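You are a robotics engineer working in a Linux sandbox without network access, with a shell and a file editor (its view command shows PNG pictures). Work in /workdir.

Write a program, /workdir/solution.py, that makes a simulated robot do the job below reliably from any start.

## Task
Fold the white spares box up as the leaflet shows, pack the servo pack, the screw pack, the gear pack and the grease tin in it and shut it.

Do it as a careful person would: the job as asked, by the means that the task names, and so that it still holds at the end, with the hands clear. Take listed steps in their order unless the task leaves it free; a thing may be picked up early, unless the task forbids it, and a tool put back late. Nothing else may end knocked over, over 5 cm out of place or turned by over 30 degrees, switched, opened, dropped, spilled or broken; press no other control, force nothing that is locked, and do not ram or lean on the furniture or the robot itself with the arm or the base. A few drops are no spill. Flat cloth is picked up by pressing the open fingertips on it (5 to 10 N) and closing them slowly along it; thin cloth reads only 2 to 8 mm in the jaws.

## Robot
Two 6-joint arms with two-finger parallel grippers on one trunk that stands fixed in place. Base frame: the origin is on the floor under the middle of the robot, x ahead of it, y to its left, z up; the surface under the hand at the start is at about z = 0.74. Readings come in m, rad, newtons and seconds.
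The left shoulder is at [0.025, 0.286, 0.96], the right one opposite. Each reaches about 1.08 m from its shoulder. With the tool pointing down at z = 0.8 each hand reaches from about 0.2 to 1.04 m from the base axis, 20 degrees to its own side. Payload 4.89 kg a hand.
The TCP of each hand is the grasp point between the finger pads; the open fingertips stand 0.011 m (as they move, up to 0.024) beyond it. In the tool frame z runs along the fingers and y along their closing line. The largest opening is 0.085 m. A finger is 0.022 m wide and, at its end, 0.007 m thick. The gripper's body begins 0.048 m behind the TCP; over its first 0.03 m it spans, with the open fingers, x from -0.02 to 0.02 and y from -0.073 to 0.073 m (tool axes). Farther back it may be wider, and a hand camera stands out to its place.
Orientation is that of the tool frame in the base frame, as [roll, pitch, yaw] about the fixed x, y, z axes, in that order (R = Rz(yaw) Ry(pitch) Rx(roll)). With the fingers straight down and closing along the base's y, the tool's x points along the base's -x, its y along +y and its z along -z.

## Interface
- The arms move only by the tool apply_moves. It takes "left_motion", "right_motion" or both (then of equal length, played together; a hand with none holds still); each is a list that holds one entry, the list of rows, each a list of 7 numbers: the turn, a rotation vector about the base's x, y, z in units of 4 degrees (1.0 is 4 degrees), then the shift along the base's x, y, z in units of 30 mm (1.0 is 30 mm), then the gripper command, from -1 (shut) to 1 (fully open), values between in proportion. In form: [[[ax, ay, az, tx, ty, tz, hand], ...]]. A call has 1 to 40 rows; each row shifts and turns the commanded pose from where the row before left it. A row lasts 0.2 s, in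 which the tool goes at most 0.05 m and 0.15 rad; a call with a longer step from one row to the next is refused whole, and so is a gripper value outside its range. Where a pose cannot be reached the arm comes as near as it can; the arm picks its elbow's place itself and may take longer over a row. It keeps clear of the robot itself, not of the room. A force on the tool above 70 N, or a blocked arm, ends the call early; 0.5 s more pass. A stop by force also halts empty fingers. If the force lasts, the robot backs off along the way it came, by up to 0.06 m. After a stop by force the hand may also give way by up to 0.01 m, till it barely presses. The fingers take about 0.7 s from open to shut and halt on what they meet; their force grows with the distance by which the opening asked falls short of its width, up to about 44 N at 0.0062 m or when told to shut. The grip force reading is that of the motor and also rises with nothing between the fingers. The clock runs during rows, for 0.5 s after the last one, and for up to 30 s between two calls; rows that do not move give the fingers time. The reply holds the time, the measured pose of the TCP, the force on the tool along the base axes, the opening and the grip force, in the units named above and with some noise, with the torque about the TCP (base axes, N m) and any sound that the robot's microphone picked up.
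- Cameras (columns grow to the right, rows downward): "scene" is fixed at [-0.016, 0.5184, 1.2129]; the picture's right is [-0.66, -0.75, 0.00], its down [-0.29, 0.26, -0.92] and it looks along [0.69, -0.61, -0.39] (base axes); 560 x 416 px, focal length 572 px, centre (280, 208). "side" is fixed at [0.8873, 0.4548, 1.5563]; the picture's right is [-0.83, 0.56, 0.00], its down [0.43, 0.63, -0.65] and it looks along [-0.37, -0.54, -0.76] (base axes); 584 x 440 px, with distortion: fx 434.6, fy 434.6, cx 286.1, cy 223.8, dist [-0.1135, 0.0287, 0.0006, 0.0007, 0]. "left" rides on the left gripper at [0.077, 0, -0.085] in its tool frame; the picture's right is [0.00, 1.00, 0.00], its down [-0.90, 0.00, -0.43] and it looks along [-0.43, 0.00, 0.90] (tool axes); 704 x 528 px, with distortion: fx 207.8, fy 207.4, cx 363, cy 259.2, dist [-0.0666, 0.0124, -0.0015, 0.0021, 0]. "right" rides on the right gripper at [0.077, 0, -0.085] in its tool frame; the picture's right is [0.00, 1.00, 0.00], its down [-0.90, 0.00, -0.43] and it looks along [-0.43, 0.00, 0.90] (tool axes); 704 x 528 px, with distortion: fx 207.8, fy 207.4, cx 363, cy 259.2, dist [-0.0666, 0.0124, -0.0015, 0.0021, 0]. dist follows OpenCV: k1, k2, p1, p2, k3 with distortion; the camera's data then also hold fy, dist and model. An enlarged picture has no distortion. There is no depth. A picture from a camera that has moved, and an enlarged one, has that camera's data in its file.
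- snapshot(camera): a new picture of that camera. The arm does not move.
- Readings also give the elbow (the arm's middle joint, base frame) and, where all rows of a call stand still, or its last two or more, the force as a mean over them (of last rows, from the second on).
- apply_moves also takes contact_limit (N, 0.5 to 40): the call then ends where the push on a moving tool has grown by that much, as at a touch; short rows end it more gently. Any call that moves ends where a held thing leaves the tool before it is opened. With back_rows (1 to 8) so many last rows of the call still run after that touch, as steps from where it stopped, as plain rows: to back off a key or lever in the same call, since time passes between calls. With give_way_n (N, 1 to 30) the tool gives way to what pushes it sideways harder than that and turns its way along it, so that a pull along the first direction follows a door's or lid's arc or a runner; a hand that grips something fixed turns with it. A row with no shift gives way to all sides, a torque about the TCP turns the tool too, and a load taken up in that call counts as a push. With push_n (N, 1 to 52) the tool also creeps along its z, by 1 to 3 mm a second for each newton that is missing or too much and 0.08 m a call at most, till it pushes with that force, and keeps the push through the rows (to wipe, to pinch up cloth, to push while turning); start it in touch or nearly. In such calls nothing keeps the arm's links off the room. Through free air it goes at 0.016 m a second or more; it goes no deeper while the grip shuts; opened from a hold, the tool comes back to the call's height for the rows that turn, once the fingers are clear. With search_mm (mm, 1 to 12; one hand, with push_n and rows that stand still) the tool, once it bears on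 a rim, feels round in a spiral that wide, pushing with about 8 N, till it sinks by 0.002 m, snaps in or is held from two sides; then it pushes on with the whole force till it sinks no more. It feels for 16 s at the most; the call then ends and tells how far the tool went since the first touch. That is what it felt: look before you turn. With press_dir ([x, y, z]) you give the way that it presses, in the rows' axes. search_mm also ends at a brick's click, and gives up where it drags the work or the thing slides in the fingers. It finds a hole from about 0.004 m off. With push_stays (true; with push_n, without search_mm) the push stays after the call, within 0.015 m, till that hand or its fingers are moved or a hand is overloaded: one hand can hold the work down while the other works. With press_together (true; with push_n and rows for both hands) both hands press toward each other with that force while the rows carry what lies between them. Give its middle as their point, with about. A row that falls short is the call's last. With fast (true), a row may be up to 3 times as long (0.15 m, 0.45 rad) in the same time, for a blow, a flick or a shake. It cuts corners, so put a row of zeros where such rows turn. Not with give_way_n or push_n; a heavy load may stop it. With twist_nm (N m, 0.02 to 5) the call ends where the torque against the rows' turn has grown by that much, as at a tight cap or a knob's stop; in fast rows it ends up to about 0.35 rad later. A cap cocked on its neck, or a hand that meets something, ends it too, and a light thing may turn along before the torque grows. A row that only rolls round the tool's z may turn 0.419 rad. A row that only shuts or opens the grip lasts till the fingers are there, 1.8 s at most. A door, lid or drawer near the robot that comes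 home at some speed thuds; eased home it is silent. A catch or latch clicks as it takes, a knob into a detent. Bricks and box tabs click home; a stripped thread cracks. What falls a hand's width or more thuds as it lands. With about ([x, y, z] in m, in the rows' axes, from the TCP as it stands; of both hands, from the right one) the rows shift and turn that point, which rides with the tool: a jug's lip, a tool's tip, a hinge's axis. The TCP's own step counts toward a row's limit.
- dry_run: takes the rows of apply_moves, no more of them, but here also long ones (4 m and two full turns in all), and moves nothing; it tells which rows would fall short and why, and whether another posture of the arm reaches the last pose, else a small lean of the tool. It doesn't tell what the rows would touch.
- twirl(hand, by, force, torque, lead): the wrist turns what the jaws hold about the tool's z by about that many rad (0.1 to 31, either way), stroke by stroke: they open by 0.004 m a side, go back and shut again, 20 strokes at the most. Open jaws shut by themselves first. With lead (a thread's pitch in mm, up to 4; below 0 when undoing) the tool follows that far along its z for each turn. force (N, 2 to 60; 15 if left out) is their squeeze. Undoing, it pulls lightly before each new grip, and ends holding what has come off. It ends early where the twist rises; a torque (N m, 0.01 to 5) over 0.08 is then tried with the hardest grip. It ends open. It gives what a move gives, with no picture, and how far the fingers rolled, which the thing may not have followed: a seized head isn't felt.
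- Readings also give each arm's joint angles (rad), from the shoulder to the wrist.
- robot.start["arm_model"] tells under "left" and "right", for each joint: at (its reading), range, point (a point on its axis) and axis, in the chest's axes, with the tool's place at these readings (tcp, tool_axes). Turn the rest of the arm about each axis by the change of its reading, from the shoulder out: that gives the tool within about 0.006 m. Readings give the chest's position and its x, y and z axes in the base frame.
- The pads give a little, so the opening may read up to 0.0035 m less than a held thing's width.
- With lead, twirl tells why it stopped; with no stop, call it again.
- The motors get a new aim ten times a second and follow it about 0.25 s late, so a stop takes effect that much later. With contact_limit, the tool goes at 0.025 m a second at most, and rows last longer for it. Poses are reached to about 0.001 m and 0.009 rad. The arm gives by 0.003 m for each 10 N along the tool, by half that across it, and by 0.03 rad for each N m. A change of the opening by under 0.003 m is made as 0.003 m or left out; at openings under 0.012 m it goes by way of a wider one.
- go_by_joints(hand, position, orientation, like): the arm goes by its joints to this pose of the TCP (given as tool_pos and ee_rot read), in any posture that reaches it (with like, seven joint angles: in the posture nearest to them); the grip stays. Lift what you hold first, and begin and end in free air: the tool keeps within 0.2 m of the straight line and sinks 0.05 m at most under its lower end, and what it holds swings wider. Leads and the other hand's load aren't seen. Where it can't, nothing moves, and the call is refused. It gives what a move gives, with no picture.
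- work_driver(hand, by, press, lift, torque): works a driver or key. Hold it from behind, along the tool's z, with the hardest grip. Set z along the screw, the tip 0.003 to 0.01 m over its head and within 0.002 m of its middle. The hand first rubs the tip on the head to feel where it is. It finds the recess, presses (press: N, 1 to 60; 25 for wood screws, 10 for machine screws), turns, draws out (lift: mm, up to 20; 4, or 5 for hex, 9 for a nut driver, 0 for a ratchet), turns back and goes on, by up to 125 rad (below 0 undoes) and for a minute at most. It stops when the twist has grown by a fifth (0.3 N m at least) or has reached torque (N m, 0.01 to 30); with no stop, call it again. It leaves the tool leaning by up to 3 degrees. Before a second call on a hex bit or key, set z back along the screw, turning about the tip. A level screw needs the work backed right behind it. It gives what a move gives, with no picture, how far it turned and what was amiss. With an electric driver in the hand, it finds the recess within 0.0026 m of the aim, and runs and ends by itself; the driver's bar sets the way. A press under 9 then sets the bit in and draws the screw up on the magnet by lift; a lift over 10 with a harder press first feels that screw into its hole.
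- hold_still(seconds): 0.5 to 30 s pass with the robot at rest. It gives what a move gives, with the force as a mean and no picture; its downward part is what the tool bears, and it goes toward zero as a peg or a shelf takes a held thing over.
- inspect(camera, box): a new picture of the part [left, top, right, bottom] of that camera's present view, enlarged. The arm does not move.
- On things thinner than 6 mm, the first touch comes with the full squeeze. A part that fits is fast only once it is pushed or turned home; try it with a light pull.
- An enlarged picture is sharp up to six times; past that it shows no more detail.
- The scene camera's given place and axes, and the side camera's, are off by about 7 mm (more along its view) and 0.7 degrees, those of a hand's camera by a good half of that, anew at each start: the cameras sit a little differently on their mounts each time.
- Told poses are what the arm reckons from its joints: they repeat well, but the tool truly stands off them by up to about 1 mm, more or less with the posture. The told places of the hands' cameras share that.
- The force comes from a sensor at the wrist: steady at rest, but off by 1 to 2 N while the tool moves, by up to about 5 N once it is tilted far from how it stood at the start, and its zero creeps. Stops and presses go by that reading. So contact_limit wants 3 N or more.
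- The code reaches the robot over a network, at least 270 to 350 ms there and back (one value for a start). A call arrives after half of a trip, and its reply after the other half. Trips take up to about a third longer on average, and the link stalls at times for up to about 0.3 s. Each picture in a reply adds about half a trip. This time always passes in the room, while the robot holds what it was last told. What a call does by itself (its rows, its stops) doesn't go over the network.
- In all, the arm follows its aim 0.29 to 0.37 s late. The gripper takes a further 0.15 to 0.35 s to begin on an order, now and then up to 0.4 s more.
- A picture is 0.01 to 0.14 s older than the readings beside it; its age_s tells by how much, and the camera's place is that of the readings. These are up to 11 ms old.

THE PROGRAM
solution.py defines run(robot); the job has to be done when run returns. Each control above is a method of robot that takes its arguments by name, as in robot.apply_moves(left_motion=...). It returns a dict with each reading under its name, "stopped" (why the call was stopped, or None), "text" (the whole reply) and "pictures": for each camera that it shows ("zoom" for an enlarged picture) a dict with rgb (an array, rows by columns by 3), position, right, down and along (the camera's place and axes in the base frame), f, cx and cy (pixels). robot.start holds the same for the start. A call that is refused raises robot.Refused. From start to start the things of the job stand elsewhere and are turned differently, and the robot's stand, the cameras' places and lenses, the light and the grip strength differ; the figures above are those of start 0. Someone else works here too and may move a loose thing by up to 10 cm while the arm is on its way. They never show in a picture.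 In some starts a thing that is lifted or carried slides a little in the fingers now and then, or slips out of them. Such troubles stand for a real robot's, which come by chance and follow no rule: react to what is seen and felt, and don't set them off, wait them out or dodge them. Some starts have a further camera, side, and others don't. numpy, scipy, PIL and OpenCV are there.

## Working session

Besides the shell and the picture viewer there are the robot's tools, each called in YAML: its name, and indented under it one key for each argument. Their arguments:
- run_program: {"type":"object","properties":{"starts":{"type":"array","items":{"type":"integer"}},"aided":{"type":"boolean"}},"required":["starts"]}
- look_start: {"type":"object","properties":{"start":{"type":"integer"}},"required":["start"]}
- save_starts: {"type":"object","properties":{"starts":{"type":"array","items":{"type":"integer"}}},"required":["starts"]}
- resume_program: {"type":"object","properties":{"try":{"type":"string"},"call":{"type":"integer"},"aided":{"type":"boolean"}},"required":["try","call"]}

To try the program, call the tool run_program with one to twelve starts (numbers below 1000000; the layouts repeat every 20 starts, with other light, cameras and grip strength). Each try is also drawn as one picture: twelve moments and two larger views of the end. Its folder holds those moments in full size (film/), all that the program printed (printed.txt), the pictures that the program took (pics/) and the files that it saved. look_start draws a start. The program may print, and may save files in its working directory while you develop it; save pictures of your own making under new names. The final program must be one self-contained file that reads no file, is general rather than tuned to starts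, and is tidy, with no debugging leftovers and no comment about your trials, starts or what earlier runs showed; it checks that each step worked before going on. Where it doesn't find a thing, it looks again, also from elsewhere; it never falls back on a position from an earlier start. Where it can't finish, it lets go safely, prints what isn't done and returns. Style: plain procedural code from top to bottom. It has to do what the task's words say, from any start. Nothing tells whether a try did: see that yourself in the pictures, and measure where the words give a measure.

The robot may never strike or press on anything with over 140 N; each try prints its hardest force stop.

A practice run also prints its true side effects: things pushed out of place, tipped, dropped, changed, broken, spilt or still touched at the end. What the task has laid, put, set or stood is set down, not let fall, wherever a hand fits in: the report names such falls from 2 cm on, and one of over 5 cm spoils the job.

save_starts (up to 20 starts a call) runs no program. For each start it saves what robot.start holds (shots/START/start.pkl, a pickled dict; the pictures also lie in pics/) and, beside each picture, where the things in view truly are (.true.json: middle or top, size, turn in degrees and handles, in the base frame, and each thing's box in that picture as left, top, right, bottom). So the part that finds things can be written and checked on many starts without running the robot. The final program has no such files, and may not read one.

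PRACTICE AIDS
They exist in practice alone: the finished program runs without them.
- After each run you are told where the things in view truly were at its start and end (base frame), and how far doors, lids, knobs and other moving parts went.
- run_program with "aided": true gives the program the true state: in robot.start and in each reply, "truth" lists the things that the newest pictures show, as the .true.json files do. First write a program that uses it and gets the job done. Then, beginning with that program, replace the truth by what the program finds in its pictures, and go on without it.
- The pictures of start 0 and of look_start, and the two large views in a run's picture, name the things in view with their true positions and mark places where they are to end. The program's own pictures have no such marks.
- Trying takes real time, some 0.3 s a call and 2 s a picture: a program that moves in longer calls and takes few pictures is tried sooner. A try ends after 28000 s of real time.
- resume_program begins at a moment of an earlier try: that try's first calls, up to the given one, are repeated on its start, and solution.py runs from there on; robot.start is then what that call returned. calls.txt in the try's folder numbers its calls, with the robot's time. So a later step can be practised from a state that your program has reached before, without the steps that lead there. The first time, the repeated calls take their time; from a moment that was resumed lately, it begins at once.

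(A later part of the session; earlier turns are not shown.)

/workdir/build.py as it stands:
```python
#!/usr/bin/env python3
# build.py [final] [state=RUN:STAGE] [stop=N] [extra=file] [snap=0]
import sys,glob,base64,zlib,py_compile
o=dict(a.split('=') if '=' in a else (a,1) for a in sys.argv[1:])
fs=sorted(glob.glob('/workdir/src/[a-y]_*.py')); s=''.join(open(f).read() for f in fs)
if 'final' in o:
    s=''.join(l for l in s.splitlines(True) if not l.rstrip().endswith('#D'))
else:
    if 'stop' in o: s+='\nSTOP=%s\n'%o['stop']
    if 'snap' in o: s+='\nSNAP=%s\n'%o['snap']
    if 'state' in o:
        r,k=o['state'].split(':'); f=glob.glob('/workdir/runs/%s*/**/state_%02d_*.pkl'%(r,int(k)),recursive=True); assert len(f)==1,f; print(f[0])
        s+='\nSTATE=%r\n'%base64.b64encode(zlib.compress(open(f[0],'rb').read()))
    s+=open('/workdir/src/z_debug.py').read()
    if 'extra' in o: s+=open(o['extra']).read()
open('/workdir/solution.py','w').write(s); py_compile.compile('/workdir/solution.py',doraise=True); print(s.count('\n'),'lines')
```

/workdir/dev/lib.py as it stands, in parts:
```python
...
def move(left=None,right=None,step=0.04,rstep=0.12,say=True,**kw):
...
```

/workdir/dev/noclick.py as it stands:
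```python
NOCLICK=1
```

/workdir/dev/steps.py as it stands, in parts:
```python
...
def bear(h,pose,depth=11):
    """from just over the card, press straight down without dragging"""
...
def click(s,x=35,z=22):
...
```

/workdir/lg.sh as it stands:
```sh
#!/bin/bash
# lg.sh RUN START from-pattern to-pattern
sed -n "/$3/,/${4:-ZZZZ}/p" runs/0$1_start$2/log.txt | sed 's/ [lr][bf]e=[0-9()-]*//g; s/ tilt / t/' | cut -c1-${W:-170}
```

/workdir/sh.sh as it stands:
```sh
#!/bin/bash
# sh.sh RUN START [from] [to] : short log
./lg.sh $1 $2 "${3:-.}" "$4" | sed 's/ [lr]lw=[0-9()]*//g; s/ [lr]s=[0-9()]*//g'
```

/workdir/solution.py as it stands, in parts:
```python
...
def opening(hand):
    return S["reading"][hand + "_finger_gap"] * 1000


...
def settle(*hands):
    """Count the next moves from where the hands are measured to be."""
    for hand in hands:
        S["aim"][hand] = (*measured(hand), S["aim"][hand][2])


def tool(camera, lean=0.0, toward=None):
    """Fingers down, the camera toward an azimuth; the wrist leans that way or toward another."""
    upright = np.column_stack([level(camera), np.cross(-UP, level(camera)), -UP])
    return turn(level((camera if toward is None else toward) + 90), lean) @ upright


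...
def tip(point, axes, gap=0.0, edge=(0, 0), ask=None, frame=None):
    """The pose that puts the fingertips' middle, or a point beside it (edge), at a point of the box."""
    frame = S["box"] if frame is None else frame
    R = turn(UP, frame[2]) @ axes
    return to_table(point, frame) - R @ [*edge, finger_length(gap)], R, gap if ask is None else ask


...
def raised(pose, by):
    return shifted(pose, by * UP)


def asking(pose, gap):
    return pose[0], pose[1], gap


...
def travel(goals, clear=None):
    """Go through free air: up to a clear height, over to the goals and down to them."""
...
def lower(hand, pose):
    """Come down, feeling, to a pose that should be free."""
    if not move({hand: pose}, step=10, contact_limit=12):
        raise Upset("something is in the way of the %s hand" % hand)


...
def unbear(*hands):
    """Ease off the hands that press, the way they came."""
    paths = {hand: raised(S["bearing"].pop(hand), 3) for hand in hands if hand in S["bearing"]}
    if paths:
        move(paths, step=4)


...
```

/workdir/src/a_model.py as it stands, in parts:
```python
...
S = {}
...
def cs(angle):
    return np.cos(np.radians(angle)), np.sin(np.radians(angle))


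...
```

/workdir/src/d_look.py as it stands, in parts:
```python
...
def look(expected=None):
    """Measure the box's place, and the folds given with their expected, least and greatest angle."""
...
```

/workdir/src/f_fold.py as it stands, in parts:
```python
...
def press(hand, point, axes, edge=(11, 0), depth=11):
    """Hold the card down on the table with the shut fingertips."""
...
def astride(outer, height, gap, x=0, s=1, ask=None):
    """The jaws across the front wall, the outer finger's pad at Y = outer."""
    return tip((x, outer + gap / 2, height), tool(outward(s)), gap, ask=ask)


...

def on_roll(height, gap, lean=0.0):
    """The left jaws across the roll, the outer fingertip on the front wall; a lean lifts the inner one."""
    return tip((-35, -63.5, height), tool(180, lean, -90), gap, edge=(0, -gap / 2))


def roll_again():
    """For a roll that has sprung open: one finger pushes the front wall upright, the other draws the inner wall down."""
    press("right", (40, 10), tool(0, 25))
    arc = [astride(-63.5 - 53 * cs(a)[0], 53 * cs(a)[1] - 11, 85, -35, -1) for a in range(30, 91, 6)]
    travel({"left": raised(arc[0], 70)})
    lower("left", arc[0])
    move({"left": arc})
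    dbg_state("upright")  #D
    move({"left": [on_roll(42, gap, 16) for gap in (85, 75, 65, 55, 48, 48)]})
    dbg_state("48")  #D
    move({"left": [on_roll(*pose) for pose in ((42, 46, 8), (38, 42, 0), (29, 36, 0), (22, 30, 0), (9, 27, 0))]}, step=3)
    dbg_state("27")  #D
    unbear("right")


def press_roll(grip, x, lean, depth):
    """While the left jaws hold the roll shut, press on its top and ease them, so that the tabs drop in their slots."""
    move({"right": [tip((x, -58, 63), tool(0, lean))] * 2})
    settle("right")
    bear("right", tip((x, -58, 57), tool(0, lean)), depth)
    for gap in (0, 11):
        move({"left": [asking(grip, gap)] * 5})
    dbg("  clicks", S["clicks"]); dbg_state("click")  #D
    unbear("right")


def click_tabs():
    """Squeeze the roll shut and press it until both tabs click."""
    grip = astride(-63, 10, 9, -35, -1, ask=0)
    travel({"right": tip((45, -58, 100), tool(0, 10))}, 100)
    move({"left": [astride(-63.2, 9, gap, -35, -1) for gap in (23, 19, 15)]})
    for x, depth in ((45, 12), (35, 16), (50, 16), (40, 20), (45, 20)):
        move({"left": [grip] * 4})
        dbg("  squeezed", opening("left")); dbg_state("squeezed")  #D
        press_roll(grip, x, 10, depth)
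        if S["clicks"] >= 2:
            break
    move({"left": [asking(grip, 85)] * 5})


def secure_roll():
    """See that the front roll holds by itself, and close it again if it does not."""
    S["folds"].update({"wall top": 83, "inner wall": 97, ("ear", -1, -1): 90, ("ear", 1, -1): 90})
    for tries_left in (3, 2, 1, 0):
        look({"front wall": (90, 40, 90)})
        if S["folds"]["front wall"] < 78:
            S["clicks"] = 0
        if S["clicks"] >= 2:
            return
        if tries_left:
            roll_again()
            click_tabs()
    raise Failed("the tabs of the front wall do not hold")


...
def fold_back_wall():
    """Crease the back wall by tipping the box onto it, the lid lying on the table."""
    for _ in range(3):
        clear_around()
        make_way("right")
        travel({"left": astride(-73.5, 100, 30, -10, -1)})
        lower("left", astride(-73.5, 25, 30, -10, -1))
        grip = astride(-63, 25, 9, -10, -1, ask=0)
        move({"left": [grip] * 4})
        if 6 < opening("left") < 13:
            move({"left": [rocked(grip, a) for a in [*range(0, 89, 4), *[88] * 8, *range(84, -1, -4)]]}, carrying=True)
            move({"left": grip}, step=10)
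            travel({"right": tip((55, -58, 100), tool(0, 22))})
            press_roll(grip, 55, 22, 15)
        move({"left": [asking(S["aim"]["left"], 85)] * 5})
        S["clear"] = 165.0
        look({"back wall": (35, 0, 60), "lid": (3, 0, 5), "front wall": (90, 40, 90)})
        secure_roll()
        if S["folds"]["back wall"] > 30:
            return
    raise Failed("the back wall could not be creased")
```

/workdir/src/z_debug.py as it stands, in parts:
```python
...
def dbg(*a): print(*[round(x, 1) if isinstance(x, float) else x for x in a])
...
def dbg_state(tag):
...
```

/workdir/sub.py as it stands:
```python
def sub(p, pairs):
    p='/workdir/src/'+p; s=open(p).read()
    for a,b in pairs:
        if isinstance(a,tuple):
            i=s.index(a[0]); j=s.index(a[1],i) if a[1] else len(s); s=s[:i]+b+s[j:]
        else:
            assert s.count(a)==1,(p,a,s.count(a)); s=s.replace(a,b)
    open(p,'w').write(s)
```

```bash
cd /workdir; ./sh.sh 49 9 "27 box"
```

```text
#154 27 box [-2.8  0.8 -0. ] t1 fw=88 iw=97 wt=61
== stage 8 secure_roll call 156 t 438.2
#159 look [528.1  42.9 -89.1] 0.81  err [-0.3  1.1 -0.1] fw=53(51) wt=83(45) iw=97(58)
bear [-1.1  2.7 22.4]
  confirm 0.69 [ 0.4 -0.2  0.1]
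#168 upright box [ 10.6  15.1 -10.6] t1 fw=59 iw=65 wt=33
#170 48 box [ 12.1  13.6 -11.5] t0 fw=58 iw=82 wt=18
#172 27 box [ 11.5  12.8 -10.7] t0 fw=46 iw=77 wt=46
  squeezed 48.4
#177 squeezed box [ 1.1 21.8 -0.9] t10 fw=48 iw=70 wt=49
bear [-1.3  1.9 14.4]
  clicks 0
#183 click box [ 1.1 21.3 -0.7] t11 fw=48 iw=70 wt=50
  squeezed 48.4
#186 squeezed box [ 0.4 21.3 -0.7] t10 fw=48 iw=69 wt=49
bear [-0.8  0.9 21.5]
  clicks 0
#192 click box [-0.1 21.6 -0.4] t11 fw=48 iw=69 wt=50
  squeezed 48.4
#195 squeezed box [-0.1 21.9 -0.2] t8 fw=46 iw=69 wt=49
bear [-1.1  1.4 23. ]
  clicks 0
#201 click box [ 0.1 22.6 -0.1] t8 fw=45 iw=69 wt=50
  squeezed 48.1
#204 squeezed box [-0.4 22.6 -0.2] t5 fw=43 iw=69 wt=49
bear [-0.1  3.7 29.2]
  clicks 0
#210 click box [-0.6 23.3  0.1] t6 bw=-1 fw=41 iw=69 wt=52
  squeezed 48.1
#213 squeezed box [-0.6 23.3  0.1] t1 bw=-1 fw=39 iw=69 wt=49
bear [-2.2  1.2 30.3]
  clicks 0
#219 click box [-0.4 23.4 -0. ] t1 fw=36 iw=68 wt=52
#224 look [550.3  43.9 -89. ] 0.63  err [ 0.1  1.1 -0. ] fw=25(38) wt=83(46) iw=97(58)
bear [-0.3  3.  22.2]
  confirm 0.56 [ 0.1 -0.3  0. ]
#233 upright box [ 10.4  14.9 -10.4] t0 fw=60 iw=65 wt=32
#235 48 box [ 12.1  13.1 -11.3] t0 fw=59 iw=82 wt=17
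#237 27 box [ 11.2  12.2 -10.6] t0 fw=50 iw=71 wt=42
  squeezed 50.4
#242 squeezed box [ 4.8 16.9 -3.7] t1 fw=46 iw=71 wt=44
bear [-0.9  1.7 24.5]
  clicks 0
#248 click box [ 4.3 16.9 -3. ] t2 fw=45 iw=71 wt=46
  squeezed 50.0
#251 squeezed box [ 3.4 18.1 -2.9] t0 fw=44 iw=71 wt=45
bear [-3.6  1.2 25.7]
  clicks 0
#257 click box [ 1.4 20.9 -1. ] t3 fw=40 iw=67 wt=51
  squeezed 48.1
#260 squeezed box [-0.1 22.3 -0.7] t0 fw=39 iw=67 wt=49
bear [-0.6  1.4 25. ]
  clicks 0
#266 click box [ 0.6 22.4 -0.7] t1 fw=37 iw=67 wt=51
  squeezed 47.5
#269 squeezed box [ 0.1 22.9 -0.2] t0 fw=38 iw=68 wt=50
bear [-2.   1.5 31.7]
  clicks 0
#275 click box [ 0.5 23.8 -0.2] t1 fw=35 iw=67 wt=53
  squeezed 47.5
#278 squeezed box [-0.5 23.5 -0. ] t0 fw=37 iw=68 wt=50
bear [-1.9  0.9 30.7]
  clicks 0
#284 click box [-0.  24.9 -0.3] t1 fw=34 iw=66 wt=54
#289 look [574.2  45.  -88.7] 0.55  err [ 0.   1.2 -0.3] fw=25(37) wt=83(46) iw=97(58)
bear [-0.5  0.6 19.3]
  confirm 0.32 [-0.1 -6.3  1.6]
Trouble: the box has been moved.
#299 look [573.2  44.9 -88.9] 0.55  err [ 0.1  1.2 -0.1] fw=25(38) wt=83(43) iw=97(58)
#302 look [573.3  44.6 -88.9] 0.59  err [-0.1  1.1 -0.1] fw=41 wt=83 iw=97
bear [-1.1  2.3 21.6]
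#310 upright box [ 6.8 11.  -7. ] t0 fw=61 iw=64 wt=30
#312 48 box [ 7.2 10.7 -7.3] t0 fw=60 iw=80 wt=15
#314 27 box [ 7.7 10.7 -7.3] t0 fw=56 iw=70 wt=38
  squeezed 53.3
#319 squeezed box [ 6.8  9.8 -6.8] t2 bw=-2 fw=56 iw=72 wt=37
bear [-1.8  0.6 31.5]
  clicks 0
#325 click box [ 6.8 10.  -6.5] t4 bw=-4 fw=54 iw=74 wt=40
  squeezed 52.7
#328 squeezed box [ 5.9 11.7 -6. ] t2 bw=-2 fw=53 iw=73 wt=40
bear [-0.6 -1.6 36.5]
  clicks 0
#334 click box [ 4.9 11.9 -5. ] t4 bw=-4 fw=52 iw=75 wt=43
  squeezed 51.7
#337 squeezed box [ 4.5 12.4 -4.6] t1 fw=51 iw=75 wt=40
bear [-1.5  1.2 35. ]
  clicks 0
#343 click box [ 4.5 12.7 -4.5] t3 bw=-3 fw=50 iw=74 wt=44
  squeezed 51.7
#346 squeezed box [ 4.2 12.7 -4.5] t1 fw=51 iw=74 wt=40
bear [-2.9  1.7 41.3]
  clicks 0
#352 click box [ 4.2 13.1 -4.3] t4 bw=-4 fw=50 iw=74 wt=45
  squeezed 51.7
#355 squeezed box [ 3.9 13.1 -4.2] t1 fw=51 iw=74 wt=40
bear [-4.1  3.1 43.6]
  clicks 0
#361 click box [ 3.9 13.2 -4.2] t4 bw=-4 fw=50 iw=74 wt=45
#366 look [585.3  41.2 -92.7] 0.58  err [-0.   0.9 -0.1] fw=46(50) wt=83(42) iw=97(71)
bear [-1.6  1.4 20.8]
#374 upright box [ 3.2 -0.4 -3. ] t0 fw=74 iw=69 wt=16
#376 48 box [ 3.6 -1.1 -3.5] t0 fw=74 iw=86
#379 27 box [ 4.1 -1.2 -4.3] t0 fw=77 iw=85 wt=13
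  squeezed 54.0
#384 squeezed box [ 4.1 -1.4 -4.1] t0 fw=69 iw=87 wt=17
bear [-3.1  2.  23.3]
  clicks 0
#390 click box [ 3.4 -1.6 -3.3] t2 bw=-2 fw=68 iw=97 wt=24
  squeezed 54.0
#393 squeezed box [ 3.6 -0.9 -2.9] t0 fw=69 iw=92 wt=17
bear [-3.   1.9 29.7]
  clicks 0
#399 click box [ 1.3 -1.3 -1.6] t0 fw=67 iw=109 wt=11
  squeezed 52.7
#402 squeezed box [ 0.9  0.1 -1.3] t2 bw=1 fw=65 iw=108 wt=11
bear [ 0.8  1.9 28.2]
  clicks 0
#408 click box [ 0.7  0.1 -1.3] t1 fw=66 iw=107 wt=13
  squeezed 53.3
#411 squeezed box [ 1.   0.3 -1.1] t1 bw=1 fw=66 iw=105 wt=13
bear [-0.1  2.6 34.3]
  clicks 0
#417 click box [ 1.   0.3 -1.1] t0 fw=66 iw=106 wt=15
  squeezed 53.3
#420 squeezed box [ 1.2  0.3 -1.1] t1 fw=65 iw=105 wt=15
bear [-1.4  4.2 37.1]
  clicks 0
#426 click box [ 1.2  0.5 -0.9] t0 fw=66 iw=105 wt=16
#431 look [584.7  40.4 -93.7] 0.64  err [-0.5  0.8 -0.2] fw=54(63) wt=83(31) iw=97(79)
bear [ 1.   2.7 19. ]
#439 upright box [ 8.5 -1.6 -9.5] t0 fw=77 iw=64 wt=11
#441 48 box [ 9.  -2.  -9.9] t0 fw=75 iw=82 wt=-4
#443 27 box [  9.   -1.9 -10.1] t0 fw=72 iw=87 wt=14
  squeezed 56.0
#448 squeezed box [10.  -2.  -9.7] t0 fw=64 iw=90 wt=18
bear [-2.9 -2.  23.3]
  clicks 0
#454 click box [ 8.8 -1.9 -9.4] t2 fw=61 iw=101 wt=19
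  squeezed 56.0
#457 squeezed box [ 9.3 -1.9 -9.4] t0 fw=63 iw=94 wt=17
bear [-5.3  2.2 28. ]
  clicks 0
#463 click box [ 8.  -2.1 -8.3] t1 fw=62 iw=102 wt=18
  squeezed 54.4
#466 squeezed box [ 6.5 -1.7 -6.6] t0 fw=66 iw=91 wt=17
bear [-2.6  1.  29.5]
  clicks 0
#472 click box [ 5.3 -1.6 -6.2] t2 fw=63 iw=103 wt=18
  squeezed 53.6
#475 squeezed box [ 5.5 -1.8 -5.9] t0 fw=66 iw=94 wt=14
bear [-4.   3.6 34.4]
  clicks 0
#481 click box [ 5.6 -1.4 -5.5] t0 fw=63 iw=102 wt=19
  squeezed 54.4
#484 squeezed box [ 5.9 -1.2 -5.4] t0 fw=65 iw=96 wt=16
bear [-4.1  3.3 38.2]
  clicks 0
#490 click box [ 6.  -1.4 -5.2] t0 fw=63 iw=102 wt=19
#495 look [582.7  34.8 -98.8] 0.70  err [ 0.1  0.2 -0.1] fw=39(63) wt=83(29) iw=97(82)
Not done: fold the box, pack the servo pack, pack the screw pack, pack the gear pack, pack the grease tin, shut the lid (the tabs of the front wall do not hold).
#496 failed box [ 0.   0.3 -0.1] t0
```

```bash
cd /workdir; cat > t.py <<'EOF'
from sub import sub
sub('f_fold.py',[
(('def on_roll','def secure_roll'),'''def on_roll(height, gap, lean=0.0):
    """The left jaws across the roll, the outer fingertip on the front wall; a lean lifts the inner one."""
    return tip((-10, -63.5, height), tool(180, lean, -90), gap, edge=(0, -gap / 2))


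def roll_again():
    """For a roll that has sprung open: one finger pushes the front wall upright, the other draws the inner wall down."""
    press("right", (35, 30), tool(0, 25), depth=17)
    arc = [astride(-63.5 - 53 * cs(a)[0], 53 * cs(a)[1] - 11, min(85, 130 - 0.7 * a), -10, -1) for a in range(30, 91, 6)]
    travel({"left": raised(arc[0], 70)})
    lower("left", arc[0])
    move({"left": arc})
    dbg_state("upright")  #D
    move({"left": [on_roll(42, gap, 16) for gap in (67, 67, 61, 55, 48, 48)]})
    dbg_state("48")  #D
    move({"left": [on_roll(*pose) for pose in ((42, 46, 8), (38, 42, 0), (29, 36, 0), (22, 30, 0), (9, 27, 0))]}, step=3)
    dbg_state("27")  #D
    unbear("right")


def press_roll(grip, x, lean, depth):
    """While the left jaws hold the roll shut, press on its top and ease them, so that the tabs drop in their slots."""
    move({"right": [tip((x, -58, 63), tool(0, lean))] * 2})
    settle("right")
    bear("right", tip((x, -58, 57), tool(0, lean)), depth)
    for gap in (0, 11):
        move({"left": [asking(grip, gap)] * 5})
    dbg("  clicks", S["clicks"]); dbg_state("click")  #D
    unbear("right")


def click_tabs(held_at, pressed_at, lean):
    """Squeeze the roll shut and press it until both tabs click."""
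    grip = astride(-63, 10, 9, held_at, -1, ask=0)
    travel({"right": tip((pressed_at, -58, 100), tool(0, lean))}, 100)
    move({"left": [astride(-63.2, 9, gap, held_at, -1) for gap in (23, 19, 15)]})
    for shift, depth in ((0, 14), (-8, 17), (5, 17), (-4, 20), (0, 20)):
        move({"left": [grip] * 4})
        dbg("  squeezed", opening("left")); dbg_state("squeezed")  #D
        if opening("left") > 25:
            break
        press_roll(grip, pressed_at + shift, lean, depth)
        if S["clicks"] >= 2:
            break
    move({"left": [asking(grip, 85)] * 5})


'''),
('''            roll_again()
            click_tabs()''','''            roll_again()
            click_tabs(-10, 58, 22)'''),
('''    click_tabs()
''','''    click_tabs(-35, 45, 10)
'''),
])
EOF
python3 t.py; ./build.py state=045_start9:7 extra=dev/noclick.py stop=9
```

```text
/workdir/runs/045_start9/state_07_124.pkl
1618 lines
```

resume_program:
  try: "045_start9"
  call: 124
  aided: true

```text
start 9: the program ran to its end; ended at 502 s after 64 calls; force stops 0; side effects: none; picture: runs/050_start9/film.png
truly, at the start (base frame, m): white spares box middle [0.561, -0.042, 0.741], turned -76.0 degrees; servo pack middle [0.404, 0.194, 0.75], turned 105.0 degrees; white spares box inside top [0.562, -0.042, 0.743], turned -76.0 degrees; screw pack middle [0.419, -0.263, 0.748], turned -115.0 degrees; gear pack middle [0.562, 0.16, 0.748], turned -43.0 degrees; grease tin middle [0.413, -0.344, 0.748], turned 119.0 degrees; turntable middle [0.62, -0.515, 0.766], turned -90.0 degrees; large servo middle [0.675, -0.605, 0.76], turned -90.0 degrees; ring bearing middle [0.5, -0.485, 0.745], turned -90.0 degrees; base motor middle [0.49, -0.57, 0.755], turned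 -90.0 degrees; white spares box left back ear middle [0.619, 0.082, 0.741], turned to 0.0 degrees (shut 90.0, open 0.0); white spares box left lid wing middle [0.705, 0.092, 0.741], turned to 0.0 degrees (shut 90.0, open 0.0); white spares box left side middle [0.535, 0.062, 0.741], turned to -0.0 degrees (shut 90.0, open 0.0); white spares box right side middle [0.587, -0.146, 0.741], turned to -0.0 degrees (shut 90.0, open 0.0); white spares box left front ear middle [0.45, 0.04, 0.741], turned to -0.0 degrees (shut 90.0, open 0.0); hobby arm leaflet middle [0.864, -0.73, 0.873], turned -90.0 degrees
truly, at the end (base frame, m): white spares box middle [0.529, 0.045, 0.742], turned -88.0 degrees; servo pack middle [0.402, 0.22, 0.75], turned 90.0 degrees; white spares box inside top [0.53, 0.045, 0.743], turned -88.0 degrees; screw pack middle [0.419, -0.263, 0.748], turned -115.0 degrees; gear pack middle [0.591, 0.22, 0.748], turned 0.0 degrees; grease tin middle [0.413, -0.344, 0.748], turned 119.0 degrees; white spares box left back ear middle [0.592, 0.101, 0.767], turned to 75.8 degrees (shut 90.0, open 0.0); white spares box right back ear middle [0.598, -0.008, 0.767], turned to 70.0 degrees (shut 90.0, open 0.0); white spares box right side middle [0.531, -0.036, 0.767], turned to 89.7 degrees (shut 90.0, open 0.0); white spares box left side middle [0.526, 0.127, 0.767], turned to 89.5 degrees (shut 90.0, open 0.0); white spares box left lid wing middle [0.698, 0.146, 0.742], turned to 0.0 degrees (shut 90.0, open 0.0); white spares box right lid wing middle [0.703, -0.046, 0.742], turned to 0.1 degrees (shut 90.0, open 0.0); white spares box back wall middle [0.616, 0.048, 0.742], turned to -0.2 degrees (shut 90.0, open 0.0); white spares box lid middle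 [0.698, 0.05, 0.742], turned to 0.1 degrees (shut 90.0, open 0.0); white spares box left front ear middle [0.469, 0.096, 0.767], turned to 89.6 degrees (shut 90.0, open 0.0); white spares box wall top middle [0.47, 0.044, 0.793], turned to 89.9 degrees (shut 90.0, open 0.0)
truly, parts that move: white spares box left back ear turns from 90 (shut) to 0 (open) degrees: 0 at the start, 0 to 82.3 on the way, 75.8 at the end; white spares box left lid wing turns from 90 (shut) to 0 (open) degrees: 0 at the start, 0 to 0 on the way, 0 at the end; white spares box left side turns from 90 (shut) to 0 (open) degrees: -0 at the start, -0 to 91.6 on the way, 89.5 at the end; white spares box right side turns from 90 (shut) to 0 (open) degrees: -0 at the start, -0 to 91.8 on the way, 89.7 at the end; white spares box left front ear turns from 90 (shut) to 0 (open) degrees: -0 at the start, -0 to 89.6 on the way, 89.6 at the end; white spares box right back ear turns from 90 (shut) to 0 (open) degrees: 82.6 at the start, 70 to 82.6 on the way, 70 at the end; white spares box right lid wing turns from 90 (shut) to 0 (open) degrees: 0 at the start, 0 to 0.1 on the way, 0.1 at the end; white spares box back wall turns from 90 (shut) to 0 (open) degrees: 0 at the start, -0.5 to 1.2 on the way, -0.2 at the end
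The box is folded, packed and shut.
```

```bash
cd /workdir; ./sh.sh 50 9 "stage 8" | head -40
```

```text
== stage 8 secure_roll call 155 t 433.8
#158 look [529.   44.4 -88.5] 0.81  err [ 0.1  0.9 -0.1] fw=90(89) wt=83(72) iw=97(101)
bear [-0.7  2.3 32.3]
  confirm 0.61 [ 0.4 -0.7  0.1]
#167 upright box [-0.   2.1 -0.8] t0 fw=82 iw=62 wt=35
#169 48 box [ 0.2  2.6 -1. ] t0 fw=85 iw=61 wt=40
#171 27 box [ 0.2  2.6 -1. ] t0 fw=88 iw=89 wt=73
  squeezed 9.2
#176 squeezed box [-0.7  0.4 -0.5] t0 fw=90 iw=109 wt=71
  >> #179 heard: click, click
bear [-0.2  3.9 34.8]
  clicks 2
#182 click box [-1.1  0.3  0. ] t1 fw=90 iw=90 wt=90
#187 look [527.8  45.2 -88.4] 0.80  err [-0.1  1.  -0.1] fw=90(89) wt=83(90) iw=97(89)
#188 end box [-0.  1. -0.] t0
The box is folded, packed and shut.
```

```bash
cd /workdir; cat > t.py <<'EOF'
from sub import sub
sub('f_fold.py',[
('press("right", (35, 30), tool(0, 25), depth=17)','press("right", (38, 15), tool(0, 25), depth=17)'),
('def secure_roll():','def secure_roll(expected=None):'),
('''        look({"front wall": (90, 40, 90)})
        if S''','''        look({**(expected or {}), "front wall": (90, 40, 90)})
        if S'''),
('''        look({"back wall": (35, 0, 60), "lid": (3, 0, 5), "front wall": (90, 40, 90)})
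        secure_roll()
''','''        secure_roll({"back wall": (35, 0, 60), "lid": (3, 0, 5)})
'''),
])
import re
p='src/f_fold.py'; s=open(p).read(); s=''.join(l for l in s.splitlines(True) if 'NOCLICK' not in l); open(p,'w').write(s)
EOF
python3 t.py; ./build.py
```

```text
1611 lines
```

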